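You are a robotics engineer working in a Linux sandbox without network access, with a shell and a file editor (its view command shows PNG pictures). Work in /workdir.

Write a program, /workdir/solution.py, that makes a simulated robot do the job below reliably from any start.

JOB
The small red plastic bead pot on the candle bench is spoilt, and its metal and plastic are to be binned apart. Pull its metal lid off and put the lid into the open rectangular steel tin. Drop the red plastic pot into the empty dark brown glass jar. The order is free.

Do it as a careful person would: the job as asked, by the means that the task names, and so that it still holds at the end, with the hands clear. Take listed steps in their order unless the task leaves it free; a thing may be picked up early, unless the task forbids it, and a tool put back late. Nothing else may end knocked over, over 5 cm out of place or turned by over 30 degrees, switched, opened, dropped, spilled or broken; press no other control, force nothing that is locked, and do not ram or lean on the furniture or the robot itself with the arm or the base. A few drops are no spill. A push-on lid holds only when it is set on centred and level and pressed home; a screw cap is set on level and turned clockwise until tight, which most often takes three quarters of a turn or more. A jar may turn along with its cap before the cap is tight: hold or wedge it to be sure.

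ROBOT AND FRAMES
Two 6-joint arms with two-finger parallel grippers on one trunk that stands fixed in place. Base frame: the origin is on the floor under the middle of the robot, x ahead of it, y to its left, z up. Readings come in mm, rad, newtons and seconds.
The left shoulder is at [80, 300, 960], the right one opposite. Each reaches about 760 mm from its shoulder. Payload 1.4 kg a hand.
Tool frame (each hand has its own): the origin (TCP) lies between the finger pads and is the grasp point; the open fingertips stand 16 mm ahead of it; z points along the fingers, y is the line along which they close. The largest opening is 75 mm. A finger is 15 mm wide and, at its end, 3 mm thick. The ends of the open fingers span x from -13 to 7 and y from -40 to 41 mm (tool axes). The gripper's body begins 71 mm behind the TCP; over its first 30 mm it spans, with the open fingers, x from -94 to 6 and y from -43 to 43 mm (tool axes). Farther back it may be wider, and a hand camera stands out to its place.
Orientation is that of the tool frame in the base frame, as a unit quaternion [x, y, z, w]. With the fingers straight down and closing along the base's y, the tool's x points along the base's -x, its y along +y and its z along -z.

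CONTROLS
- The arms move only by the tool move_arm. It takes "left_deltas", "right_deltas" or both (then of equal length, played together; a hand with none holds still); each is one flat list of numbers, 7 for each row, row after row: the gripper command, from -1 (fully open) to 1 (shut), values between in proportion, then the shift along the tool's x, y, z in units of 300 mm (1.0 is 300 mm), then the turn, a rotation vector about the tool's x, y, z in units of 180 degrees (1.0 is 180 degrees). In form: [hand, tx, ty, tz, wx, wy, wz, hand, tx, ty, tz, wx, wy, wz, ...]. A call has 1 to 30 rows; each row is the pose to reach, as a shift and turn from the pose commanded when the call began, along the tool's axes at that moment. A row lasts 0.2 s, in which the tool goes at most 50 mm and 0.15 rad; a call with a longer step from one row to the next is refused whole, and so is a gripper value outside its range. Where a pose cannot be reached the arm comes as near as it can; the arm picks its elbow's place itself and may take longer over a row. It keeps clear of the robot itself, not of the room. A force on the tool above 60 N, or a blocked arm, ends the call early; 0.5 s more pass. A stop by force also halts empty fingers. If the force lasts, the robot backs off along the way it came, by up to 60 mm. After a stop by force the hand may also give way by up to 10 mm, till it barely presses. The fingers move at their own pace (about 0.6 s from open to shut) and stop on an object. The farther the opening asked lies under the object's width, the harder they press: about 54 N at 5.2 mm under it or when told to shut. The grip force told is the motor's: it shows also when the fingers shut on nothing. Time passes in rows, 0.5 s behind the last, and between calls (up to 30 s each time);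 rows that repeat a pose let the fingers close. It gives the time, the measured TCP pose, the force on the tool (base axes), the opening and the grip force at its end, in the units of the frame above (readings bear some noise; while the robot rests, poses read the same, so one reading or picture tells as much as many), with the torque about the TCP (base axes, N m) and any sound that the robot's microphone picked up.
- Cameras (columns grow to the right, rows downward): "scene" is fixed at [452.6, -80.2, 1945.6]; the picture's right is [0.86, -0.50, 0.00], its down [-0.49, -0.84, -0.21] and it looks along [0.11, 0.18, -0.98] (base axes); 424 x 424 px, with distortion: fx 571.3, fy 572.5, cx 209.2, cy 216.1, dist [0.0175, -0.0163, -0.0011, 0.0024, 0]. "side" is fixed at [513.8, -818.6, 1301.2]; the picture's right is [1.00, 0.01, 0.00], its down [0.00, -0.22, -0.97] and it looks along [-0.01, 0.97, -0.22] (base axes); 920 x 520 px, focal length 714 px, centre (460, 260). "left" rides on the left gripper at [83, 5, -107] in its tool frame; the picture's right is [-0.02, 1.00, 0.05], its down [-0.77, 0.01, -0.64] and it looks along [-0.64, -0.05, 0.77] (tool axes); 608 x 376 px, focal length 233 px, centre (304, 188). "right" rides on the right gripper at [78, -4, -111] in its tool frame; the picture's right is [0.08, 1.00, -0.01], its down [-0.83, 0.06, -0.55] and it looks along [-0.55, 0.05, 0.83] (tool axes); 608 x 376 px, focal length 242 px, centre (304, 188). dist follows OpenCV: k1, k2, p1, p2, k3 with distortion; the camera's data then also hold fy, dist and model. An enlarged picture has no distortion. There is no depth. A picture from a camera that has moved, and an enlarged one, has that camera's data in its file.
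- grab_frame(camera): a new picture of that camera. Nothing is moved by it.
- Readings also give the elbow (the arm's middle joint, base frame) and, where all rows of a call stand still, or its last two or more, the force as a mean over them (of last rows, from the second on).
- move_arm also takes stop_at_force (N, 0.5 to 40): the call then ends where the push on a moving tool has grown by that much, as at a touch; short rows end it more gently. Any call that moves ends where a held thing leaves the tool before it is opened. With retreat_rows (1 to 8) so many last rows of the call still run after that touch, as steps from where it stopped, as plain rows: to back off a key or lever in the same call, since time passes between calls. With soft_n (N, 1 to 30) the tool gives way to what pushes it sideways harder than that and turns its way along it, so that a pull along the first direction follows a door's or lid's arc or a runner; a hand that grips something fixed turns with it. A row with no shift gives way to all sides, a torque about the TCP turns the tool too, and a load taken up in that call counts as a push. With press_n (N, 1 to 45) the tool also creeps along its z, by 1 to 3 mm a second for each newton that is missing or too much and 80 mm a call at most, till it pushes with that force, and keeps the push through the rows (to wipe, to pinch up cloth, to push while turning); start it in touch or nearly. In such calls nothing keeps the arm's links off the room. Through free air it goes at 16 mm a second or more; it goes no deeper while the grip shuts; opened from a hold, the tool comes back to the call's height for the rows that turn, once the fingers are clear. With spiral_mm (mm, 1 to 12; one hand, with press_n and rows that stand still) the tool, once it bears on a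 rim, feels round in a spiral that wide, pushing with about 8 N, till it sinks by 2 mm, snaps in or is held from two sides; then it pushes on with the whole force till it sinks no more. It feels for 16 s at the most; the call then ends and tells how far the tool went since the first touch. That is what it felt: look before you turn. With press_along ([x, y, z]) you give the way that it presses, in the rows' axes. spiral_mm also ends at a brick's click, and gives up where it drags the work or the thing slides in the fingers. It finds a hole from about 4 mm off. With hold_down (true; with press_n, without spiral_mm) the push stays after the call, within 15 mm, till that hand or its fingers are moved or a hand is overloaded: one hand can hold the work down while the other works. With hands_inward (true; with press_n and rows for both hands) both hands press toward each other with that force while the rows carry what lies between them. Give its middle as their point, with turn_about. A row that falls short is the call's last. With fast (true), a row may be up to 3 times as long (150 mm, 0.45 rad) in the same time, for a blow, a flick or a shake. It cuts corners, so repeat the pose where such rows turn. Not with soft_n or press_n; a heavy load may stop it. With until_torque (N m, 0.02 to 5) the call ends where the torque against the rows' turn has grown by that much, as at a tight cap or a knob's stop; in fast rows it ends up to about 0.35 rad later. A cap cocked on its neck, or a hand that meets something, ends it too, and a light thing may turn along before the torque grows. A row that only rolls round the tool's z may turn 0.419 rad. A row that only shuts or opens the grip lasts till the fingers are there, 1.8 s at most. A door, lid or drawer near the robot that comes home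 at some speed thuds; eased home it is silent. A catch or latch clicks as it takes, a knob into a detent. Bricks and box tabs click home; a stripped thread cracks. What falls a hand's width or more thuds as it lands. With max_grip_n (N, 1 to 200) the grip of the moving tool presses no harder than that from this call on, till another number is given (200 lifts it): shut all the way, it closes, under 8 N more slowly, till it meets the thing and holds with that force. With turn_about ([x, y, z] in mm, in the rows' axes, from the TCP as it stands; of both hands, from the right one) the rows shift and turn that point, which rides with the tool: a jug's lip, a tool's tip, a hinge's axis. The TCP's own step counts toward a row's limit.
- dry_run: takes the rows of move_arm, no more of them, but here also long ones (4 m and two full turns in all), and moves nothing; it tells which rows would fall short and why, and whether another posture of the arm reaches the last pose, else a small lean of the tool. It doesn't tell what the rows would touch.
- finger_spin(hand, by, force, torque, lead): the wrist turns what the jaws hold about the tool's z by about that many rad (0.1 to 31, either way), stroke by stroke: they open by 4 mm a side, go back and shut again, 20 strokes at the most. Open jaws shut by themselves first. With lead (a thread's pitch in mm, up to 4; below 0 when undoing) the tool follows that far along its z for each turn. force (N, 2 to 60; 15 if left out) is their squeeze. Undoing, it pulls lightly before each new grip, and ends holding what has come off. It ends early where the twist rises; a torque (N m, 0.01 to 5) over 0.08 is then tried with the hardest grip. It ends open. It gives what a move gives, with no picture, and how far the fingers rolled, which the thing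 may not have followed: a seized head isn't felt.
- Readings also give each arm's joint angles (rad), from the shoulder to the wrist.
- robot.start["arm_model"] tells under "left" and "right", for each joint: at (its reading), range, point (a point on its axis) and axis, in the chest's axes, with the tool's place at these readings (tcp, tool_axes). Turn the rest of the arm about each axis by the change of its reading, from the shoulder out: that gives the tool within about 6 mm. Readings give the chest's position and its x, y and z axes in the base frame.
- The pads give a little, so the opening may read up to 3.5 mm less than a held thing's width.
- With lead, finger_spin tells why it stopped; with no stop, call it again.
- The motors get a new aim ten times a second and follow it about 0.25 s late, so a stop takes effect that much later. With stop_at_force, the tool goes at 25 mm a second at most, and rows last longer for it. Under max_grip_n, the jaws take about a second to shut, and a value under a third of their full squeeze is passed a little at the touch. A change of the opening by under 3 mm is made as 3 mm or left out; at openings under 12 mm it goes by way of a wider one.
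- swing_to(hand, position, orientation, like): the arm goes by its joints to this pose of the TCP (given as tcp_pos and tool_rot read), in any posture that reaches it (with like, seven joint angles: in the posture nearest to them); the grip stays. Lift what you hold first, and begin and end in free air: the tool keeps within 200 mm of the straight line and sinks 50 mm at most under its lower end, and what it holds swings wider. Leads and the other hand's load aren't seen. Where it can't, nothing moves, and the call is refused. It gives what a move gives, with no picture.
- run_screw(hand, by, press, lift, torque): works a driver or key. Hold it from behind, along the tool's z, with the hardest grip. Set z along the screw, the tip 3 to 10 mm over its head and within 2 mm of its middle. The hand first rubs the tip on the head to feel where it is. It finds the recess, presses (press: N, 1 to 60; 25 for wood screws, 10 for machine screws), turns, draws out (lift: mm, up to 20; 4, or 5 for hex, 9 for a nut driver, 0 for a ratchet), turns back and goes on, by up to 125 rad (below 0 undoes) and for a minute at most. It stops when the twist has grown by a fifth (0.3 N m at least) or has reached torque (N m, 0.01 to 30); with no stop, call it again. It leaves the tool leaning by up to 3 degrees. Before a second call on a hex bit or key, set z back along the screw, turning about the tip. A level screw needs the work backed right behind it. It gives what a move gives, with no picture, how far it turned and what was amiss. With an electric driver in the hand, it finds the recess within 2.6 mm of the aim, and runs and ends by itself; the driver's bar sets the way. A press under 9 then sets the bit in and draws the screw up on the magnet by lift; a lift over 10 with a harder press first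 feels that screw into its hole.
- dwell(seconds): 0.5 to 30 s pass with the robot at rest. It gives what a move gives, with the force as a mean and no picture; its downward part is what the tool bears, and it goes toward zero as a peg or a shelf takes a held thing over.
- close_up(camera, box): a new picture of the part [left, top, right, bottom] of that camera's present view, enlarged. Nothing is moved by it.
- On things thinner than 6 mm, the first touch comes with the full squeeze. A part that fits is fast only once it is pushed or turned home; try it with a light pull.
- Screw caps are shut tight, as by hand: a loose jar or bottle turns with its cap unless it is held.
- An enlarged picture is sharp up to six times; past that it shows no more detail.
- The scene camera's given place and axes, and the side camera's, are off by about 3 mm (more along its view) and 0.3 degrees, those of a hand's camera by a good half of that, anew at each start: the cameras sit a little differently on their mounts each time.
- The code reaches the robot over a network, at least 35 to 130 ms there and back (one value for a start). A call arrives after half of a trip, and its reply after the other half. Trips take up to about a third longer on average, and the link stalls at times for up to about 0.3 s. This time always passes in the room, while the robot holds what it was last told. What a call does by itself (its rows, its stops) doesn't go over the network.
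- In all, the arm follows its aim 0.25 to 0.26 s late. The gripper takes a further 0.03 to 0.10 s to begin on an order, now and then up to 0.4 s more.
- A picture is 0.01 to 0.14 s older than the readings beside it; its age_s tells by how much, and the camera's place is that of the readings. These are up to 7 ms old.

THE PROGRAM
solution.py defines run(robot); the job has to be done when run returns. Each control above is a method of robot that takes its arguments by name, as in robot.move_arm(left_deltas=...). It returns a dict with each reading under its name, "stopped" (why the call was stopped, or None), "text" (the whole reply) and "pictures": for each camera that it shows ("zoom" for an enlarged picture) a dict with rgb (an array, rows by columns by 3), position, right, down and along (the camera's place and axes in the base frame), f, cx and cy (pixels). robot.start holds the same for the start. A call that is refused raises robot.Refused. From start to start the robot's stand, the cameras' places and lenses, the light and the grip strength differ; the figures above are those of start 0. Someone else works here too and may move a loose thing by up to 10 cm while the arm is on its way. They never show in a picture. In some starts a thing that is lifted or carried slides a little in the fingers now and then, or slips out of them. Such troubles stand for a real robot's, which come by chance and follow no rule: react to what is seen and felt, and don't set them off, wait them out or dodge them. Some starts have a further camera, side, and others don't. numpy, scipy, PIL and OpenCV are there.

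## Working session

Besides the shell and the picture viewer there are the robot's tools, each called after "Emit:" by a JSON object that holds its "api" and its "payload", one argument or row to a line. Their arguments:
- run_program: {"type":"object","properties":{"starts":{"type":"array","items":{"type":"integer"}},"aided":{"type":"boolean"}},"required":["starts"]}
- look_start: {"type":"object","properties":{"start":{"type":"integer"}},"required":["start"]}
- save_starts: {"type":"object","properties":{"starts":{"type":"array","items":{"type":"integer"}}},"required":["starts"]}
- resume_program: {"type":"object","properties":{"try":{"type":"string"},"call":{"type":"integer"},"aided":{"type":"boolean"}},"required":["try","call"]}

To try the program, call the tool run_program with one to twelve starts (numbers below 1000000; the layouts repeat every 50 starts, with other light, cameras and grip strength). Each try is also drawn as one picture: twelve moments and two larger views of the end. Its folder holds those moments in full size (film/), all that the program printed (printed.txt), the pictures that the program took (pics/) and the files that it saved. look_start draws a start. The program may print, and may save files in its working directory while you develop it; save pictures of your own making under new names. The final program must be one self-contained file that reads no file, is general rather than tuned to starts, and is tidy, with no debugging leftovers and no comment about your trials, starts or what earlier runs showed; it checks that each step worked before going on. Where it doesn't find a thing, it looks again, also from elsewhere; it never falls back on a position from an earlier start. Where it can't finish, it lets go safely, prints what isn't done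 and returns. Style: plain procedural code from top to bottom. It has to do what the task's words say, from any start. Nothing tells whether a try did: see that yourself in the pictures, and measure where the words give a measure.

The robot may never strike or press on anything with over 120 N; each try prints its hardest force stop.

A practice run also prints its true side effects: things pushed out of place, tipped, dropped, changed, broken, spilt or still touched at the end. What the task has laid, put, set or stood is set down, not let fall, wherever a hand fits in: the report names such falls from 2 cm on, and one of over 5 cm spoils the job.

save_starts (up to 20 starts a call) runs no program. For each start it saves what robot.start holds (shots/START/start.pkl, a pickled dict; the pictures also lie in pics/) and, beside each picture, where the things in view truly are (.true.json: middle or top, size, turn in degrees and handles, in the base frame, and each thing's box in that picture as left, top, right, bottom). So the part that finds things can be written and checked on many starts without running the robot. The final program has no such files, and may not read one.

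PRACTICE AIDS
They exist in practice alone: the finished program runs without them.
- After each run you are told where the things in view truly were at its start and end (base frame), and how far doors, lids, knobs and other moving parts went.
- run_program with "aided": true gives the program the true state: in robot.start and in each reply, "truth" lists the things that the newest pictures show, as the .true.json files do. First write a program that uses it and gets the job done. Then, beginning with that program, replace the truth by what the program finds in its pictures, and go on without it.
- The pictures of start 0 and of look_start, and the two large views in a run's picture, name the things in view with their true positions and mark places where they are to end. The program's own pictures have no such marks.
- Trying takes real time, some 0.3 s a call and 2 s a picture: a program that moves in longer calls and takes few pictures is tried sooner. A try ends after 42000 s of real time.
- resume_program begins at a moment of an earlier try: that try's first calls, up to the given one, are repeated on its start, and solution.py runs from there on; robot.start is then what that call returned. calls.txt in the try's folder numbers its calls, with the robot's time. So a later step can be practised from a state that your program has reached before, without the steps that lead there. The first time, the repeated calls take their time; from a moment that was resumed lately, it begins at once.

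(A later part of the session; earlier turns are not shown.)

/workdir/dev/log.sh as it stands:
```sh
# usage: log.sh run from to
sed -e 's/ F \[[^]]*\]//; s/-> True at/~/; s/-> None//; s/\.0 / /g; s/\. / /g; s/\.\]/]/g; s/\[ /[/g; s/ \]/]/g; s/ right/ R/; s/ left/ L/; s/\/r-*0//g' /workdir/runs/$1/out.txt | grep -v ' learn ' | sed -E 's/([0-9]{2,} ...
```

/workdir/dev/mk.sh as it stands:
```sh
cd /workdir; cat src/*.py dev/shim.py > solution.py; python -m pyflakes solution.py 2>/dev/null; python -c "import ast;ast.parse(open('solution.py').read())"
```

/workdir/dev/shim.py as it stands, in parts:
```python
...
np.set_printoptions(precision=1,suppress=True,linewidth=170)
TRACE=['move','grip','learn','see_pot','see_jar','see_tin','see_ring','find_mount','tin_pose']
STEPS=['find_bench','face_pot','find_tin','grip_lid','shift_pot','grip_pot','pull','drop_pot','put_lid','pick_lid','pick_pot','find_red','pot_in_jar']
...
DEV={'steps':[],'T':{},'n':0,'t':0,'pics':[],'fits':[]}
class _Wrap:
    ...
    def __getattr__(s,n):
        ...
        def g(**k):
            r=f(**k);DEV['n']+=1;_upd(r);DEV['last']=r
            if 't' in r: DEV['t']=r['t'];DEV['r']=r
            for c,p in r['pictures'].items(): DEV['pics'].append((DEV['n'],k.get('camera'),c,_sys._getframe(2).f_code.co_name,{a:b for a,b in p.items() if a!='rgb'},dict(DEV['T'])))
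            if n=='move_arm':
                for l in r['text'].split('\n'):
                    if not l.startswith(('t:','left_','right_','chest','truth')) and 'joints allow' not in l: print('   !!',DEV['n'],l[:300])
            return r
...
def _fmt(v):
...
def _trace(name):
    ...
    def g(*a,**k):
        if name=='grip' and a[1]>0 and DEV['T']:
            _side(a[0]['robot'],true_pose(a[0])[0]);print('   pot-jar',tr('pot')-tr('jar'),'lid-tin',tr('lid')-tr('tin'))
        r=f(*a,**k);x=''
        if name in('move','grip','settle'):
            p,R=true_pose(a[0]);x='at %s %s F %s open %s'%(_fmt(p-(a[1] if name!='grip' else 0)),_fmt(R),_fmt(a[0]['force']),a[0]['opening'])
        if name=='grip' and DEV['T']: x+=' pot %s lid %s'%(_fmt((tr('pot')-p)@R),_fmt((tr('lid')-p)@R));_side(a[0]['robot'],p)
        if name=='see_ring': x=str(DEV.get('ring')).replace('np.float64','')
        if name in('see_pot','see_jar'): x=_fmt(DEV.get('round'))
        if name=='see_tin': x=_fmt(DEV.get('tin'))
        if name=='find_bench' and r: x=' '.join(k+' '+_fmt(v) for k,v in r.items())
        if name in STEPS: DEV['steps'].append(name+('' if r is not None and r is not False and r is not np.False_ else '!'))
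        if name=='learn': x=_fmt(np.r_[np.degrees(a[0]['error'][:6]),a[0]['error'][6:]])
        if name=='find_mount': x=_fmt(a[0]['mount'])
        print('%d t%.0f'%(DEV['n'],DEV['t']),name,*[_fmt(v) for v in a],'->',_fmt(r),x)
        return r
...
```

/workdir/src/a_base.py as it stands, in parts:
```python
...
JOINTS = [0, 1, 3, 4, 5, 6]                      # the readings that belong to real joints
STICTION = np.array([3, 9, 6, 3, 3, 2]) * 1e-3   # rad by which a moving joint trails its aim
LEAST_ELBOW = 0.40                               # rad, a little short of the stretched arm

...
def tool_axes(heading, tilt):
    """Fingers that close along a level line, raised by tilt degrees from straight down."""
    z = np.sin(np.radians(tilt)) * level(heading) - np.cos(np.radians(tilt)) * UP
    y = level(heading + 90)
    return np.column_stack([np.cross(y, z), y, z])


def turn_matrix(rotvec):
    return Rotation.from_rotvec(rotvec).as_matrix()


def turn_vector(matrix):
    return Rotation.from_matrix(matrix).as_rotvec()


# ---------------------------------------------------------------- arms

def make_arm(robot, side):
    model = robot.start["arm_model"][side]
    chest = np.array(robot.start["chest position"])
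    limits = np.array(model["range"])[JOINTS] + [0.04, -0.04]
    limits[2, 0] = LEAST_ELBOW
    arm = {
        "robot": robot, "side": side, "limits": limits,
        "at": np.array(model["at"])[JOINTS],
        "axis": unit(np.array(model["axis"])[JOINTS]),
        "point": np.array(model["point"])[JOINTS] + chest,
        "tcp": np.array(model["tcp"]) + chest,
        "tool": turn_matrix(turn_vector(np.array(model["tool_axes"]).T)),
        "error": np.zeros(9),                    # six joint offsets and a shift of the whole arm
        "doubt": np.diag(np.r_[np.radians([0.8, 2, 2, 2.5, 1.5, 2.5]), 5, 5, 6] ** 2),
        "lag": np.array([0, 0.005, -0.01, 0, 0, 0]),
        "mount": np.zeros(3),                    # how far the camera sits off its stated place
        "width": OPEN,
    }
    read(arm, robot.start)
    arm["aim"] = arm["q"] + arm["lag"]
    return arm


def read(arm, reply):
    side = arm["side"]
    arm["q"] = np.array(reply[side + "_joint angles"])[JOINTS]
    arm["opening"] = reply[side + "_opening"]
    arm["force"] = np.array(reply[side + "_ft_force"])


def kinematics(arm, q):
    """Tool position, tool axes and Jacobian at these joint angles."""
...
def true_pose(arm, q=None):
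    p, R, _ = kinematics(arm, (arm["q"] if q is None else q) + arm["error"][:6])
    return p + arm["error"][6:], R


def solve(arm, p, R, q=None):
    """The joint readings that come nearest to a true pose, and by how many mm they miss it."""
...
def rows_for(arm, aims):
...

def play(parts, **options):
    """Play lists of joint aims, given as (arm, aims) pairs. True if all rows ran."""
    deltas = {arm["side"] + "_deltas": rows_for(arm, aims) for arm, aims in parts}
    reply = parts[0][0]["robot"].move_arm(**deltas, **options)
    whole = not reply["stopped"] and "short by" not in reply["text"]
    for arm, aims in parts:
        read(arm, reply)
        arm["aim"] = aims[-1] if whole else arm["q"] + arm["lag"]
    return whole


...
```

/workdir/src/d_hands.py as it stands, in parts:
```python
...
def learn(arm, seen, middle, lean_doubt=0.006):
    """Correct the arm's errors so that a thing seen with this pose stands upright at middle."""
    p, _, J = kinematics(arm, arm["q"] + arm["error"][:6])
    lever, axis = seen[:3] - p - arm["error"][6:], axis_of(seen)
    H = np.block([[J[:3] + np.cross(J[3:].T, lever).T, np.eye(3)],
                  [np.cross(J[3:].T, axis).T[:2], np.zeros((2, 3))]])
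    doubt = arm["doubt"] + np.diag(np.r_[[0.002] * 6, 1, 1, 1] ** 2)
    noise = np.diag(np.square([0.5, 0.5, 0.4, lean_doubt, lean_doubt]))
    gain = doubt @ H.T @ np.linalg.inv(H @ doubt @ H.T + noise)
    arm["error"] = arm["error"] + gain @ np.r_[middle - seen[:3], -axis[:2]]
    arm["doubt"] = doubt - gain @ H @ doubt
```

```bash
cd /workdir && sh dev/log.sh 011_start23 | sed 's/open.*//; s/  */ /g' | cut -c1-260
```

```text
[[-2.58309, 3.01942], [-1.53589, 2.05949], [0.0, 0.0], [0.03491, 3.05433], [-1.53589, 1.53589], [0.03491, 3.10669], [-2.05949, 2.05949]]
 q [0.01, 0.4, 1.31, 1.44, 1.57, -0.0] dq [ 2 -63 -317 389 0 2] aim-q [-2 -15 -13 2 0 -2] fk [0.2 0.3 0.1] ["left joints allow a turn about the tool's z of: [2.094, -2.094]"]
1 t2 move L [388 297 992] ~ [0.8 -0.7 -2.7] h-1/t-0 
 q [0.0, 0.4, 1.32, 1.45, 1.58, -0.0] dq [ -2 -66 -314 389 0 0] aim-q [ 2 -17 -10 0 0 0] fk [0 -0.3 -0.2] ["right joints allow a turn about the tool's z of: [2.094, -2.094]"]
2 t3 move R [383 -299 990] ~ [1.1 -0.7 -2.4] h0/t-1 
 q [0.3, 0.16, 1.62, 0.68, 1.37, -0.24] dq [292 -245 309 -765 -204 -234] aim-q [ 4 -2 -2 -10 -5 -7] fk [-0.1 0.2 0.7] ["right joints allow a turn about the tool's z of: [2.269, -1.745]"]
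3 t6 move R [467 -152 1012] h35/t40 ~ [-2.4 -1.3 3.9] h35/t40 
sync 7 [2 2 -2 2 0 0] [ 2.1 -3.8 -0.3 -11 -4.5 -7.3] []
 q [0.31, 0.93, 0.42, 1.27, 1.18, -0.64] dq [ 14 770 -1201 587 -197 -400] aim-q [-2 22 -36 14 -6 -2] fk [-0.4 -0.1 -0.2] ["right joints allow a turn about the tool's z of: [0.0, -1.396]"]
5 t9 move R [567 -98 1011] h60/t35 ~ [-0.8 2.7 -3.6] h60/t37/r-2 
 q [0.3, 0.95, 0.37, 1.31, 1.17, -0.63] dq [-9 26 -50 43 -2 9] aim-q [-4 1 -2 2 -5 -1] fk [-0.3 0.4 -0.4] ["right joints allow a turn about the tool's z of: [0.0, -1.396]"]
6 t10 move R [567 -98 1011] h60/t35 ~ [-2.3 -2.2 -5.3] h59/t36/r-1 
 q [0.3, 0.92, 0.44, 1.27, 1.17, -0.64] dq [ 0 -35 70 -40 -2 -5] aim-q [ 5 -2 -32 17 -3 -3] fk [-0.2 0.3 -0.7] ["right joints allow a turn about the tool's z of: [0.0, -1.396]"]
7 t10 move R [567 -98 1011] h60/t35 ~ [-2.6 -2.1 -5.3] h59/t36/r-1 
 q [0.28, 0.82, 0.68, 1.09, 1.11, -0.63] dq [-21 -99 239 -183 -61 1] aim-q [ 4 -19 13 -7 -4 5] fk [-0.4 0.4 0] ["right joints allow a turn about the tool's z of: [2.793, -1.396]"]
8 t11 move R [567 -98 995] h60/t40 ~ [2.9 -2 4.1] h60/t40 
 q [0.29, 0.8, 0.74, 1.06, 1.11, -0.64] dq [10 -20 57 -28 0 -1] aim-q [ 6 -15 0 -3 3 10] fk [0 -0 0.2] ["right joints allow a turn about the tool's z of: [2.793, -1.396]"]
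9 t12 move R [567 -98 995] h60/t40 ~ [-1.9 2.2 -1.8] h61/t40 
 q [0.29, 0.8, 0.72, 1.08, 1.11, -0.63] dq [-3 4 -22 16 4 5] aim-q [-2 2 -2 -9 1 10] fk [-0.1 -0.3 -0.8] ["right joints allow a turn about the tool's z of: [2.793, -1.396]"]
10 t13 move R [567 -98 995] h60/t40 ~ [-1.3 0.2 1.8] h60/t40 
 q [0.07, 1.02, 0.39, 0.81, 1.74, 0.14] dq [-220 220 -329 -266 626 775] aim-q [-2 -1 11 -6 5 5] fk [-0.2 0.2 -0.1] ["right joints allow a turn about the tool's z of: [1.92, -2.269]"]
11 t17 move R [700 -279 1013] h-9/t51 ~ [0.9 1 3.4] h-9/t53/r1 
 q [0.07, 1.01, 0.44, 0.81, 1.75, 0.14] dq [-2 -14 53 -1 9 -4] aim-q [ 0 -8 -23 9 0 0] fk [-0.2 -0.4 -0.1] ["right joints allow a turn about the tool's z of: [1.92, -2.094]"]
12 t18 move R [700 -279 1013] h-9/t51 ~ [-4.4 -2.3 -8.6] h-9/t51 
 q [0.07, 1.02, 0.36, 0.84, 1.74, 0.14] dq [ 4 16 -80 28 -11 0] aim-q [ 2 4 10 -10 0 -1] fk [-0.6 0.3 -0.5] ["right joints allow a turn about the tool's z of: [1.92, -2.094]"]
13 t18 move R [700 -279 1013] h-9/t51 ~ [-1.8 2.3 8.4] h-8/t53/r1 
 q [0.06, 0.95, 0.59, 0.74, 1.75, 0.14] dq [ -5 -76 233 -100 11 4] aim-q [ 6 -26 11 -11 3 2] fk [-0.4 -0 0.1] ["right joints allow a turn about the tool's z of: [1.92, -2.269]"]
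14 t19 move R [690 -279 1003] h-9/t51 ~ [0.2 -3.1 -10] h-9/t50 
 q [0.08, 0.93, 0.57, 0.75, 1.74, 0.15] dq [12 -22 -21 7 -5 2] aim-q [ 4 -16 9 -7 -1 -1] fk [0 0.3 0.3] ["right joints allow a turn about the tool's z of: [1.92, -2.269]"]
15 t20 move R [690 -279 1003] h-9/t51 ~ [0.1 5.4 9.7] h-9/t52 
 q [0.07, 0.93, 0.63, 0.72, 1.75, 0.14] dq [-7 3 62 -31 5 -4] aim-q [-3 9 -30 16 2 -1] fk [-0.3 0.5 0] ["right joints allow a turn about the tool's z of: [1.92, -2.094]"]
16 t21 move R [690 -279 1003] h-9/t51 ~ [-1.1 -0.1 -12] h-9/t50 
 q [0.0, 0.18, 1.58, 0.66, 1.58, 0.0] dq [-67 -748 947 -51 -173 -138] aim-q [-6 -12 2 7 -9 -6] fk [0.2 -0.1 0.2] ["right joints allow a turn about the tool's z of: [2.094, -2.094]"]
17 t23 move R [500 -300 1012] h-0/t40 ~ [3.6 0.8 9.4] h-0/t41 
sync 23 [0 0 0 2 0 0] [-5.9 -11 2 5.3 -9.4 -6.3] []
 q [0.15, -0.04, 1.88, 0.23, 1.34, -0.13] dq [ 143 -440 574 -1202 -229 -123] aim-q [ 2 -7 7 -19 -7 -5] fk [-0 -0 0.1] ["left joints allow a turn about the tool's z of: [1.92, -2.094]"]
19 t27 move L [500 200 1060] h-24/t62 ~ [-1.8 0.4 4] h-24/t62 
sync 28 [0 0 0 -9 -4 0] [2.2 -7 6.9 -9.9 -2.8 -5.1] []
 q [0.42, 0.62, 1.05, 0.36, 1.56, -0.01] dq [267 661 -831 140 229 117] aim-q [ 6 16 -19 21 9 9] fk [-0.5 -0.4 0.4] ["left joints allow a turn about the tool's z of: [2.094, -2.094]"]
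21 t30 move L [622 49 1060] h-24/t62 ~ [3 -0.4 3.3] h-25/t63 
 q [0.42, 1.13, 0.35, 0.09, 1.58, 0.0] dq [ 4 506 -696 -272 16 14] aim-q [4 -5 29 -8 3 4] fk [0.1 0 0.1] ["left joints allow a turn about the tool's z of: [1.92, -1.92]"]
22 t32 move L [733 0 1110] h-24/t90 ~ [0.2 -0.3 0.9] h-24/t90 
 q [0.42, 1.1, 0.44, 0.05, 1.57, 0.0] dq [ 1 -26 90 -41 -4 -2] aim-q [ 2 -19 0 -2 -6 -3] fk [0 0.2 0.4] ["left joints allow a turn about the tool's z of: [1.92, -1.92]"]
23 t33 move L [733 0 1110] h-24/t90 ~ [0.2 -1.7 -13] h-24/t89 
 q [0.42, 1.13, 0.32, 0.09, 1.57, 0.0] dq [ -3 32 -125 41 -5 -1] aim-q [-1 -28 71 -26 -3 -5] fk [-0 -0.4 -1.2] ["left joints allow a turn about the tool's z of: [1.92, -1.92]"]
24 t34 move L [733 0 1110] h-24/t90 ~ [-0.3 0.1 13] h-24/t92 
 q [0.42, 0.87, 0.84, -0.14, 1.57, 0.0] dq [ -2 -260 527 -229 0 -2] aim-q [-2 -27 18 -24 -4 -5] fk [0.2 0.3 -0.8] ["left joints allow a turn about the tool's z of: [1.92, -1.92]"]
25 t35 move L [715 10 1110] h-24/t90 ~ [-3 1 -3.5] h-24/t89 
 q [0.42, 0.87, 0.82, -0.15, 1.57, 0.0] dq [ 0 -4 -21 -11 -2 0] aim-q [-3 13 -10 1 -3 -5] fk [-0.3 -0.5 -0.3] ["left joints allow a turn about the tool's z of: [1.92, -1.92]"]
26 t36 move L [715 10 1110] h-24/t90 ~ [-3 0.6 12] h-24/t91 
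 q [0.42, 0.89, 0.82, -0.14, 1.57, 0.0] dq [-2 19 -9 11 0 0] aim-q [-2 17 -18 8 -1 -6] fk [0.1 0.5 0.2] ["left joints allow a turn about the tool's z of: [1.92, -1.92]"]
27 t36 move L [715 10 1110] h-24/t90 ~ [-0 0.8 0.8] h-24/t90 
```

```bash
cd /workdir && python - <<'E'
s=open('src/a_base.py').read()
s=s.replace("STICTION = np.array([3, 9, 6, 3, 3, 2]) * 1e-3   # rad by which a moving joint trails its aim","FRICTION = np.array([3, 11, 7, 4, 3, 3]) * 1e-3  # rad by which a moving joint is expected to trail its aim")
s=s.replace("LEAST_ELBOW = 0.40 ","LEAST_ELBOW = 0.55 ")
s=s.replace('''        "lag": np.array([0, 0.005, -0.01, 0, 0, 0]),
''','''        "drag": np.r_[np.zeros(6), FRICTION],    # by how much each joint trails through sag and through friction
        "drag doubt": np.diag(np.r_[0.6 * FRICTION, 0.2 * FRICTION] ** 2) + np.outer(*[np.r_[np.zeros(6), 0.35 * FRICTION]] * 2),
''').replace('''arm["aim"] = arm["q"] + arm["lag"]
    return arm''','''arm["aim"] = arm["q"]
    return arm''')
s=s.replace('''    arm["q"] = np.array(reply[side + "_joint angles"])[JOINTS]
    arm["opening"] = reply[side + "_opening"]
    arm["force"] = np.array(reply[side + "_ft_force"])
''','''    arm["q"] = np.array(reply[side + "_joint angles"])[JOINTS]
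    arm["opening"] = reply[side + "_opening"]
''')
a=s.index('def play(')
s=s[:a]+'''def anchor(arm):
    """Command the pose that the arm is in, so that its aim is known again."""
    arm["aim"] = arm["q"]
    p, R, _ = kinematics(arm, arm["q"])
    try:
        read(arm, arm["robot"].swing_to(hand=arm["side"], position=p.tolist(), like=np.insert(arm["q"], 2, 0).tolist(),
                                        orientation=Rotation.from_matrix(R).as_quat().tolist()))
    except arm["robot"].Refused:
        pass


def play(parts, **options):
    """Play lists of joint aims, given as (arm, aims) pairs. True if all rows ran."""
    robot = parts[0][0]["robot"]
    deltas = {arm["side"] + "_deltas": rows_for(arm, aims) for arm, aims in parts}
    try:
        reply = robot.move_arm(**deltas, **options)
    except robot.Refused:
        return False
    whole = not reply["stopped"] and "short by" not in reply["text"]
    for arm, aims in parts:
        read(arm, reply)
        arm["aim"] = aims[-1]
        if not whole:
            anchor(arm)
    return whole


def follow(arm, path):
    """Run through joint angles, aiming beyond each by the joints' drag, and learn that drag. True if all ran."""
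    sag, friction = arm["drag"].reshape(2, 6)
    last = turned_at = arm["q"]
    way, aims = np.zeros(6), [arm["aim"]]
    for q in path:
        new_way = np.where(abs(q - last) > 0.001, np.sign(q - last), way)
        turned_at = np.where(new_way != way, last, turned_at)
        aim = np.where(new_way != 0, q + sag + new_way * friction, aims[-1] + q - last)
        aims.append(np.clip(aim, *(arm["limits"] + [-0.03, 0.03]).T))
        last, way = q, new_way
    travel = min(np.linalg.norm(last - arm["q"]), 1) + 0.1
    if not all(play([(arm, aims[first:first + 30])]) for first in range(1, len(aims), 30)):
        return False
    trail = arm["aim"] - arm["q"]
    slid = way * (arm["q"] - turned_at) > 0.004
    telling = slid | (abs(trail - sag) > friction)
    H = np.hstack([np.eye(6), np.diag(np.where(slid, way, np.sign(trail - sag)))])[telling]
    per_mm = np.linalg.inv(kinematics(arm, last)[2])[:, :3]
    doubt = arm["drag doubt"] + travel * np.diag(np.r_[0.2 * FRICTION, 0.15 * FRICTION] ** 2)
    doubt[:6, :6] += 0.3 * travel * per_mm @ per_mm.T
    noise = (0.001 + 0.25 * FRICTION)[telling]
    arm["drag"], arm["drag doubt"] = kalman(arm["drag"], doubt, H, trail[telling] - H @ arm["drag"], noise)
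    return True


def move(arm, p, R=None, pace=25):
    """Ease the tool along a straight line to a true pose, at about pace mm a row. True if nothing stopped it."""
    p0, R0 = true_pose(arm)
    turn = np.zeros(3) if R is None else turn_vector(R @ R0.T)
    count = int(max(np.linalg.norm(p - p0) / pace, np.linalg.norm(turn) / 0.07)) + 2
    path = [arm["q"]]
    for share in (1 - np.cos(np.pi * np.arange(1, count + 1) / count)) / 2:
        path.append(solve(arm, p0 + share * (p - p0), turn_matrix(share * turn) @ R0, path[-1])[0])
    return follow(arm, path[1:])


def settle(arm, p, R, within, pace=12):
    """Move to a true pose, then take out what friction leaves over with the light joints, from the elbow on."""
    if not move(arm, p, R, pace):
        return False
    for _ in range(6):
        miss = p - true_pose(arm)[0]
        if not within < np.linalg.norm(miss) < 20:
            break
        J = kinematics(arm, arm["q"])[2][:3] * [0, 0, 1, 1, 1, 0]
        step = np.linalg.solve(J.T @ J + np.diag([1, 1, 6000, 1000, 1000, 1]), J.T @ miss)
        if not follow(arm, [arm["q"] + step] * 2):
            return False
    return np.linalg.norm(p - true_pose(arm)[0]) < within + 4


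def grip(arm, width, **options):
    arm["width"] = width
    play([(arm, [arm["aim"]] * 2)], **options)


'''
s=s.replace('''# ---------------------------------------------------------------- arms''','''def kalman(state, doubt, H, surprise, noise):
    """A state and its covariance after measurements with these standard errors."""
    gain = doubt @ H.T @ np.linalg.inv(H @ doubt @ H.T + np.diag(np.square(noise)))
    return state + gain @ surprise, doubt - gain @ H @ doubt


# ---------------------------------------------------------------- arms''')
open('src/a_base.py','w').write(s)
s=open('src/d_hands.py').read()
a=s.index("    noise = np.diag(np.square([0.5")
s=s[:a]+'''    noise = [0.5, 0.5, 0.4, lean_doubt, lean_doubt]
    arm["error"], arm["doubt"] = kalman(arm["error"], doubt, H, np.r_[middle - seen[:3], -axis[:2]], noise)


'''
open('src/d_hands.py','w').write(s)
s=open('dev/shim.py').read()
s=s.replace("x='at %s %s F %s open %s'","x='at %s %s open %s'").replace("_fmt(a[0]['force']),","").replace("TRACE=['move',","TRACE=['move','settle','anchor',")
s=s.replace("            r=f(**k);DEV['n']+=1","            try: r=f(**k)\n            except s._r.Refused as e: print('   !! refused',n,e);DEV['steps'].append('refused!');raise\n            DEV['n']+=1")
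open('dev/shim.py','w').write(s)
E
cat > dev/e7.py <<'E'
def run(robot):
    global play
    L,Rr=make_arm(robot,'left'),make_arm(robot,'right');LOG=[];rng=np.random.default_rng(1)
    p0=play
    def play(parts,**o):
        a,aims=parts[0];q0=a['q'];a0=a['aim'];r=p0(parts,**o)
        LOG.append((a['side'],q0,a0,aims,a['q'],a['drag'],true_pose(a)[0]));return r
    for a in(L,Rr):
        move(a,true_pose(a)[0]+[-10,0,105]);anchor(a)
    def t(a,p,h,ti,w=1.5):
        n=len(LOG);p=np.array(p,float)
        while solve(a,p,tool_axes(h,ti))[1]>1:ti+=1
        settle(a,p,tool_axes(h,ti),w,20)
        print('RES',a['side'][0],p,ti,'first',LOG[n][-1]-p,'then',np.array([np.linalg.norm(l[-1]-p) for l in LOG[n+1:]]),np.round(1000*a['drag']).astype(int))
    for p,h,ti in(([440,-200,1010],35,40),([514,-260,1083],0,28),([540,-130,1030],58,35),([552,-110,1010],58,40),([552,-110,995],58,40),([630,-260,1050],-9,41),([700,-275,1030],-9,45),([700,-275,1000],-9,45),([700,-275,992],-9,45),([450,-330,1020],0,35)): t(Rr,p,h,ti)
    for p,h,ti in(([441,-60,1080],-28,70),([490,-100,1085],-28,87),([540,-130,1075],-28,87),([622,49,1060],-24,62),([715,10,1085],-24,75),([710,16,1085],-24,75)): t(L,p,h,ti)
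    _pk.dump(LOG,open('log.pkl','wb'))
E
cat src/[a-d]*.py dev/e7.py dev/shim.py > solution.py
```

```text
(no output)
```

Emit:
{"api": "run_program", "payload": {
  "starts": [23,5],
  "aided": true
}}

```text
start 23: the program ran to its end; ended at 68 s after 47 calls; force stops 0; side effects: none; picture: runs/012_start23/film.png
truly, at the start (base frame, mm): pot of beads middle [573.0, -74.0, 929.0], turned 1.0 degrees; empty candle jar middle [730.0, 101.0, 948.0], turned -5.0 degrees; wax block middle [581.0, 260.0, 930.0], turned -129.0 degrees; bead pot lid middle [573.0, -74.0, 954.0], turned 1.0 degrees; grimy ring middle [713.0, -334.0, 912.0], turned 62.0 degrees; wax mould middle [727.0, -183.0, 934.0], turned 0.0 degrees; wicks drawer middle [661.0, 502.0, 694.0], slid to 0.0 (shut 0.0, open 400.0); wax melter temperature dial middle [788.0, 443.0, 999.0], turned to 0.0 degrees (shut 0.0, open 180.0); wax melter tap middle [737.0, 472.0, 1093.0], turned to 0.0 degrees (shut 0.0, open 90.0); wax blocks drawer middle [686.0, -34.0, 694.0], slid to 0.0 (shut 0.0, open 400.0)
truly, at the end (base frame, mm): pot of beads middle [573.0, -74.0, 929.0], turned 1.0 degrees; empty candle jar middle [730.0, 101.0, 948.0], turned -5.0 degrees; bead pot lid middle [573.0, -74.0, 954.0], turned 1.0 degrees; wax mould middle [727.0, -183.0, 934.0], turned 0.0 degrees; grimy ring middle [713.0, -334.0, 912.0], turned 62.0 degrees; wax block middle [581.0, 260.0, 930.0], turned -129.0 degrees; wax blocks drawer middle [686.0, -34.0, 694.0], slid to 0.0 (shut 0.0, open 400.0); ultrasonic cleaner start key middle [836.0, -436.0, 941.0], slid to -0.0 (shut 0.0, open 2.0); wax melter temperature dial middle [788.0, 443.0, 999.0], turned to 0.0 degrees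 (shut 0.0, open 180.0)
truly, parts that move: wicks drawer slides from 0 (shut) to 400 (open) mm: 0 at the start, 0 to 0 on the way, 0 at the end; wax melter temperature dial turns from 0 (shut) to 180 (open) degrees: 0 at the start, 0 to 0 on the way, 0 at the end; wax melter tap turns from 0 (shut) to 90 (open) degrees: 0 at the start, 0 to 0 on the way, 0 at the end; wax blocks drawer slides from 0 (shut) to 400 (open) mm: 0 at the start, 0 to 0 on the way, 0 at the end; ultrasonic cleaner start key slides from 0 (shut) to 2 (open) mm: -0 at the start, -0 to -0 on the way, -0 at the end; scent oils drawer slides from 0 (shut) to 400 (open) mm: 0 at the start, 0 to 0 on the way, 0 at the end

start 5: the program ran to its end; ended at 82 s after 58 calls; force stops 0; side effects: none; picture: runs/012_start5/film.png
truly, at the start (base frame, mm): pot of beads middle [554.0, -178.0, 918.0], turned -10.0 degrees; empty candle jar middle [741.0, -8.0, 937.0], turned -9.0 degrees; bead pot lid middle [554.0, -178.0, 944.0], turned -10.0 degrees; grimy ring middle [564.0, -481.0, 901.0], turned 47.0 degrees; wax mould middle [692.0, -280.0, 923.0], turned -9.0 degrees; wax block middle [631.0, 52.0, 921.0], turned -85.0 degrees; wicks drawer middle [686.0, 403.0, 683.0], slid to 0.0 (shut 0.0, open 400.0); wax blocks drawer middle [672.0, -134.0, 683.0], slid to 0.0 (shut 0.0, open 400.0); wax melter tap middle [759.0, 368.0, 1082.0], turned to 0.0 degrees (shut 0.0, open 90.0)
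truly, at the end (base frame, mm): pot of beads middle [554.0, -178.0, 918.0], turned -10.0 degrees; empty candle jar middle [741.0, -8.0, 937.0], turned -9.0 degrees; wax block middle [631.0, 52.0, 921.0], turned -85.0 degrees; bead pot lid middle [554.0, -178.0, 944.0], turned -10.0 degrees; grimy ring middle [564.0, -481.0, 901.0], turned 47.0 degrees; wax mould middle [692.0, -280.0, 923.0], turned -9.0 degrees; wax melter tap middle [759.0, 368.0, 1082.0], turned to 0.0 degrees (shut 0.0, open 90.0); wax blocks drawer middle [672.0, -134.0, 683.0], slid to 0.0 (shut 0.0, open 400.0); ultrasonic cleaner start key middle [791.0, -545.0, 930.0], slid to -0.0 (shut 0.0, open 2.0); wax melter middle [850.0, 394.0, 1033.0], turned -92.0 degrees; wax melter lid middle [902.0, 392.0, 1174.0], turned to -0.0 degrees (shut 0.0, open 100.0)
truly, parts that move: wicks drawer slides from 0 (shut) to 400 (open) mm: 0 at the start, 0 to 0 on the way, 0 at the end; wax blocks drawer slides from 0 (shut) to 400 (open) mm: 0 at the start, 0 to 0 on the way, 0 at the end; wax melter tap turns from 0 (shut) to 90 (open) degrees: 0 at the start, 0 to 0 on the way, 0 at the end; ultrasonic cleaner start key slides from 0 (shut) to 2 (open) mm: -0 at the start, -0 to -0 on the way, -0 at the end; wax melter lid turns from 0 (shut) to 100 (open) degrees: -0 at the start, -0 to -0 on the way, -0 at the end
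```

```bash
cd /workdir && cat runs/012_start*/out.txt | grep -E 'RES|!!|Error' | sed 's/  */ /g; s/\. / /g' | cut -c1-200
```

```text
RES r [ 440 -200 1010.] 40 first [-1.2 -0.3 0.4] then [] [-1 4 -3 -1 -2 -1 4 13 8 5 4 4]
RES r [ 514 -260 1083.] 28 first [ 0.7 1 -2.3] then [1.5] [ -2 10 -17 9 0 -2 4 13 9 7 5 4]
RES r [ 540 -130 1030.] 35 first [0.4 0.9 0.7] then [] [ -2 -8 20 -11 0 -2 4 13 9 6 5 4]
RES r [ 552 -110 1010.] 40 first [-1.4 -1.9 -4 ] then [1.3] [ 0 2 -4 2 0 1 4 11 2 4 5 5]
RES r [ 552 -110 995.] 40 first [ 0.6 -0.4 3.8] then [2.8 2.6 0.5] [ 0 5 -8 4 0 2 4 10 4 4 5 5]
RES r [ 630 -260 1050.] 45 first [-0.1 -0.1 0.8] then [] [ 0 4 -5 2 0 2 4 11 4 4 5 5]
RES r [ 700 -275 1030.] 56 first [-1.3 0.8 -2.2] then [1.2] [ 0 -2 8 -8 0 2 4 11 5 5 5 6]
RES r [ 700 -275 1000.] 53 first [ 0.3 -0.8 -2.5] then [0.9] [ 0 -2 7 -7 0 1 4 10 1 3 5 5]
RES r [ 700 -275 992.] 52 first [0.1 1 0.7] then [] [ 0 2 -1 -3 0 1 4 11 1 3 5 5]
RES r [ 450 -330 1020.] 35 first [3 0.8 1.7] then [3 1.6 1.6 1.4] [-1 -1 3 0 0 -1 4 10 4 6 3 5]
RES l [ 441 -60 1080.] 70 first [-1.4 2.5 -2.9] then [0.7] [ 0 -4 2 -8 -2 0 3 11 4 4 2 3]
RES l [ 490 -100 1085.] 87 first [-2 1.6 -0.8] then [1.8 1.7 1.5] [ -1 -1 0 -10 -2 -1 3 13 6 6 3 3]
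RES l [ 540 -130 1075.] 87 first [0.3 0.2 1.6] then [1.4] [ 0 0 -8 -2 -2 -1 3 13 6 8 3 4]
RES l [ 622 49 1060.] 62 first [ 0.2 -0.6 2.6] then [4.2 3.1 0.8] [ 0 1 -8 2 -1 0 4 14 5 7 3 3]
RES l [ 715 10 1085.] 81 first [ 0.1 -0 2.2] then [3.5 2.8 6.6 3.6 2.1 2.7] [ 0 -10 16 -9 -1 0 3 14 2 4 3 3]
RES l [ 710 16 1085.] 79 first [-0.2 0.5 -6.7] then [3.4 0.9] [ 0 2 -14 5 -1 0 3 16 0 4 3 3]
RES r [ 440 -200 1010.] 40 first [-0.9 0.3 0.1] then [] [-3 3 -3 1 -3 -4 3 12 7 4 4 4]
RES r [ 514 -260 1083.] 28 first [ 1 -0.1 -1.1] then [1.7 0.6] [ 0 3 -7 4 1 0 4 12 8 5 6 5]
RES r [ 540 -130 1030.] 35 first [ 0.9 -1.3 -0.2] then [1.4] [ 0 -2 3 0 -1 0 4 12 8 6 7 5]
RES r [ 552 -110 1010.] 40 first [-1.8 1.2 -1.5] then [7 1.7 0.8] [ 0 -1 0 1 0 0 4 11 2 4 6 4]
RES r [ 552 -110 995.] 40 first [-0.5 -0.2 -0.9] then [] [ 0 -5 8 -5 0 0 4 11 3 5 6 4]
RES r [ 630 -260 1050.] 45 first [-0.3 -0.6 -1.5] then [6.6 7.8 6.4 1.9 3.6 2.7] [ 1 -1 -3 0 0 2 4 10 2 3 6 5]
RES r [ 700 -275 1030.] 56 first [-1.8 0.3 5.3] then [7.4 1.4] [ 0 6 -9 2 -1 2 4 13 2 3 6 5]
RES r [ 700 -275 1000.] 53 first [ 0 0.2 -6 ] then [6 2.4 1.3] [ 1 11 -25 11 -1 2 4 11 3 4 5 5]
RES r [ 700 -275 992.] 52 first [ 2 -0.9 -0.7] then [0.7] [ 1 4 -14 7 -1 2 4 11 3 3 5 5]
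RES r [ 450 -330 1020.] 35 first [ 3.5 -0.9 4.1] then [2.8 1.6 1.1] [ 0 -3 2 -2 -1 1 4 11 6 6 5 6]
RES l [ 441 -60 1080.] 70 first [-1.6 1.5 -4.7] then [0.8] [ 0 1 -3 -2 1 -1 4 12 9 6 4 4]
RES l [ 490 -100 1085.] 87 first [ 1.1 1.1 -2.8] then [1.6 1.2] [ 0 -1 -3 -2 -1 -1 3 11 9 5 3 3]
RES l [ 540 -130 1075.] 87 first [0.1 0.2 3.9] then [2.2 2 1.2] [-1 1 -6 0 -2 -1 3 12 7 7 3 3]
RES l [ 622 49 1060.] 62 first [ 0 -0.4 3.1] then [3.2 2.8 2.7 3.5 6.2 2.9] [-1 1 -2 0 -2 0 3 12 4 7 4 3]
RES l [ 715 10 1085.] 81 first [ 0.5 1.5 -1.3] then [5.9 0.9] [ 0 2 -6 3 -1 0 3 12 4 4 4 4]
RES l [ 710 16 1085.] 79 first [ 1.2 0.3 -9 ] then [2.8 5.6 1.4] [ 0 -1 -8 4 -1 0 3 16 3 3 3 4]
```

```bash
cd /workdir && ls && ls src dev runs | head -100 && cat src/a_base.py
```

```text
dev
m1.png
m2.png
pics
runs
shots
solution.py
src
start0
v.png
dev:
cal.pkl
e1.py
e2.py
e3.py
e4.py
e5.py
e6.py
e7.py
g1.py
geo.py
geo2.py
lib.py
lib0.py
log.sh
mk.sh
mont.py
pv.py
shim.py
summ.py
t1.py
t2.py
t3.py
t4.py
t5.py
t6.py
t7.py
t8.py
vis0.py

runs:
004_start0
005_start0
005_start1
005_start2
005_start5
006_start0
006_start2
007_start4
008_start8
009_start10
009_start12
009_start19
009_start21
009_start23
009_start27
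009_start35
009_start39
009_start47
009_start5
009_start53
009_start57
010_start12
010_start23
010_start5
011_start23
012_start23
012_start5

src:
a_base.py
b_pic.py
c_scene.py
d_hands.py
e_job.py
"""Pull the metal lid off the red bead pot, put the lid into the steel tin and drop the pot into the glass jar.

Lengths are in mm. "True" poses are in the base frame as the scene camera gives it; each arm's
readings are tied to that frame by what its hand camera sees.
"""
import cv2
import numpy as np
from scipy import ndimage
from scipy.spatial.transform import Rotation

UP = np.array([0.0, 0.0, 1.0])
OPEN = 75.0
JOINTS = [0, 1, 3, 4, 5, 6]                      # the readings that belong to real joints
FRICTION = np.array([3, 11, 7, 4, 3, 3]) * 1e-3  # rad by which a moving joint is expected to trail its aim
LEAST_ELBOW = 0.55                               # rad, a little short of the stretched arm

POT_RADIUS, POT_HEIGHT = 21.7, 40.0
LID_RADIUS, LID_TOP_RADIUS, LID_HEIGHT = 22.7, 22.2, 10.0
JAR_RADIUS, JAR_HEIGHT, MOUTH_RADIUS = 44.0, 77.0, 32.0
JAR_PROFILE = ([-77, -27, -23, -19, -16, -13, -11, -5, -3.5], [44, 44, 43.6, 42.5, 41, 38.5, 36, 36, 36])
TIN_HALF, TIN_HEIGHT, TIN_CORNER = np.array([50.0, 40.0]), 50.0, 8.0


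# ---------------------------------------------------------------- geometry

def unit(v):
    return v / np.linalg.norm(v, axis=-1, keepdims=True)


def level(heading):
    """The level direction with this heading (degrees)."""
    return np.array([np.cos(np.radians(heading)), np.sin(np.radians(heading)), 0.0])


def heading_of(v):
    return np.degrees(np.arctan2(v[1], v[0]))


def tool_axes(heading, tilt):
    """Fingers that close along a level line, raised by tilt degrees from straight down."""
    z = np.sin(np.radians(tilt)) * level(heading) - np.cos(np.radians(tilt)) * UP
    y = level(heading + 90)
    return np.column_stack([np.cross(y, z), y, z])


def turn_matrix(rotvec):
    return Rotation.from_rotvec(rotvec).as_matrix()


def turn_vector(matrix):
    return Rotation.from_matrix(matrix).as_rotvec()


def kalman(state, doubt, H, surprise, noise):
    """A state and its covariance after measurements with these standard errors."""
    gain = doubt @ H.T @ np.linalg.inv(H @ doubt @ H.T + np.diag(np.square(noise)))
    return state + gain @ surprise, doubt - gain @ H @ doubt


# ---------------------------------------------------------------- arms

def make_arm(robot, side):
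    model = robot.start["arm_model"][side]
    chest = np.array(robot.start["chest position"])
    limits = np.array(model["range"])[JOINTS] + [0.04, -0.04]
    limits[2, 0] = LEAST_ELBOW
    arm = {
        "robot": robot, "side": side, "limits": limits,
        "at": np.array(model["at"])[JOINTS],
        "axis": unit(np.array(model["axis"])[JOINTS]),
        "point": np.array(model["point"])[JOINTS] + chest,
        "tcp": np.array(model["tcp"]) + chest,
        "tool": turn_matrix(turn_vector(np.array(model["tool_axes"]).T)),
        "error": np.zeros(9),                    # six joint offsets and a shift of the whole arm
        "doubt": np.diag(np.r_[np.radians([0.8, 2, 2, 2.5, 1.5, 2.5]), 5, 5, 6] ** 2),
        "drag": np.r_[np.zeros(6), FRICTION],    # by how much each joint trails through sag and through friction
        "drag doubt": np.diag(np.r_[0.6 * FRICTION, 0.2 * FRICTION] ** 2) + np.outer(*[np.r_[np.zeros(6), 0.35 * FRICTION]] * 2),
        "mount": np.zeros(3),                    # how far the camera sits off its stated place
        "width": OPEN,
    }
    read(arm, robot.start)
    arm["aim"] = arm["q"]
    return arm


def read(arm, reply):
    side = arm["side"]
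    arm["q"] = np.array(reply[side + "_joint angles"])[JOINTS]
    arm["opening"] = reply[side + "_opening"]


def kinematics(arm, q):
    """Tool position, tool axes and Jacobian at these joint angles."""
    R, t = np.eye(3), np.zeros(3)
    axes, points = [], []
    turns = turn_matrix(arm["axis"] * (q - arm["at"])[:, None])
    for axis, point, turn in zip(arm["axis"], arm["point"], turns):
        axes.append(R @ axis)
        points.append(R @ point + t)
        t = t + R @ (point - turn @ point)
        R = R @ turn
    p = R @ arm["tcp"] + t
    return p, R @ arm["tool"], np.vstack([np.cross(axes, p - np.array(points)).T, np.array(axes).T])


def true_pose(arm, q=None):
    p, R, _ = kinematics(arm, (arm["q"] if q is None else q) + arm["error"][:6])
    return p + arm["error"][6:], R


def solve(arm, p, R, q=None):
    """The joint readings that come nearest to a true pose, and by how many mm they miss it."""
    q = arm["at"] if q is None else q
    weight = np.array([1, 1, 1, 150, 150, 150])
    low, high = arm["limits"].T
    for _ in range(40):
        here, axes, J = kinematics(arm, q + arm["error"][:6])
        miss = weight * np.r_[p - here - arm["error"][6:], turn_vector(R @ axes.T)]
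        J = weight[:, None] * J
        step = np.linalg.solve(J.T @ J + 30 * np.eye(6), J.T @ miss)
        J = J * ~((q <= low) & (step < 0) | (q >= high) & (step > 0))
        step = np.linalg.solve(J.T @ J + 30 * np.eye(6), J.T @ miss)
        if abs(step).max() < 1e-4:
            break
        q = np.clip(q + step * min(1, 0.3 / abs(step).max()), low, high)
    return q, np.linalg.norm(miss)


def rows_for(arm, aims):
    p0, R0, _ = kinematics(arm, arm["aim"])
    rows = []
    for aim in aims:
        p, R, _ = kinematics(arm, aim)
        rows += [1 - 2 * arm["width"] / OPEN, *(R0.T @ (p - p0) / 300), *(turn_vector(R0.T @ R) / np.pi)]
    return [float(v) for v in rows]


def anchor(arm):
    """Command the pose that the arm is in, so that its aim is known again."""
    arm["aim"] = arm["q"]
    p, R, _ = kinematics(arm, arm["q"])
    try:
        read(arm, arm["robot"].swing_to(hand=arm["side"], position=p.tolist(), like=np.insert(arm["q"], 2, 0).tolist(),
                                        orientation=Rotation.from_matrix(R).as_quat().tolist()))
    except arm["robot"].Refused:
        pass


def play(parts, **options):
    """Play lists of joint aims, given as (arm, aims) pairs. True if all rows ran."""
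    robot = parts[0][0]["robot"]
    deltas = {arm["side"] + "_deltas": rows_for(arm, aims) for arm, aims in parts}
    try:
        reply = robot.move_arm(**deltas, **options)
    except robot.Refused:
        return False
    whole = not reply["stopped"] and "short by" not in reply["text"]
    for arm, aims in parts:
        read(arm, reply)
        arm["aim"] = aims[-1]
        if not whole:
            anchor(arm)
    return whole


def follow(arm, path):
    """Run through joint angles, aiming beyond each by the joints' drag, and learn that drag. True if all ran."""
    sag, friction = arm["drag"].reshape(2, 6)
    last = turned_at = arm["q"]
    way, aims = np.zeros(6), [arm["aim"]]
    for q in path:
        new_way = np.where(abs(q - last) > 0.001, np.sign(q - last), way)
        turned_at = np.where(new_way != way, last, turned_at)
        aim = np.where(new_way != 0, q + sag + new_way * friction, aims[-1] + q - last)
        aims.append(np.clip(aim, *(arm["limits"] + [-0.03, 0.03]).T))
        last, way = q, new_way
    travel = min(np.linalg.norm(last - arm["q"]), 1) + 0.1
    if not all(play([(arm, aims[first:first + 30])]) for first in range(1, len(aims), 30)):
        return False
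    trail = arm["aim"] - arm["q"]
    slid = way * (arm["q"] - turned_at) > 0.004
    telling = slid | (abs(trail - sag) > friction)
    H = np.hstack([np.eye(6), np.diag(np.where(slid, way, np.sign(trail - sag)))])[telling]
    per_mm = np.linalg.inv(kinematics(arm, last)[2])[:, :3]
    doubt = arm["drag doubt"] + travel * np.diag(np.r_[0.2 * FRICTION, 0.15 * FRICTION] ** 2)
    doubt[:6, :6] += 0.3 * travel * per_mm @ per_mm.T
    noise = (0.001 + 0.25 * FRICTION)[telling]
    arm["drag"], arm["drag doubt"] = kalman(arm["drag"], doubt, H, trail[telling] - H @ arm["drag"], noise)
    return True


def move(arm, p, R=None, pace=25):
    """Ease the tool along a straight line to a true pose, at about pace mm a row. True if nothing stopped it."""
    p0, R0 = true_pose(arm)
    turn = np.zeros(3) if R is None else turn_vector(R @ R0.T)
    count = int(max(np.linalg.norm(p - p0) / pace, np.linalg.norm(turn) / 0.07)) + 2
    path = [arm["q"]]
    for share in (1 - np.cos(np.pi * np.arange(1, count + 1) / count)) / 2:
        path.append(solve(arm, p0 + share * (p - p0), turn_matrix(share * turn) @ R0, path[-1])[0])
    return follow(arm, path[1:])


def settle(arm, p, R, within, pace=12):
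    """Move to a true pose, then take out what friction leaves over with the light joints, from the elbow on."""
    if not move(arm, p, R, pace):
        return False
    for _ in range(6):
        miss = p - true_pose(arm)[0]
        if not within < np.linalg.norm(miss) < 20:
            break
        J = kinematics(arm, arm["q"])[2][:3] * [0, 0, 1, 1, 1, 0]
        step = np.linalg.solve(J.T @ J + np.diag([1, 1, 6000, 1000, 1000, 1]), J.T @ miss)
        if not follow(arm, [arm["q"] + step] * 2):
            return False
    return np.linalg.norm(p - true_pose(arm)[0]) < within + 4


def grip(arm, width, **options):
    arm["width"] = width
    play([(arm, [arm["aim"]] * 2)], **options)
```

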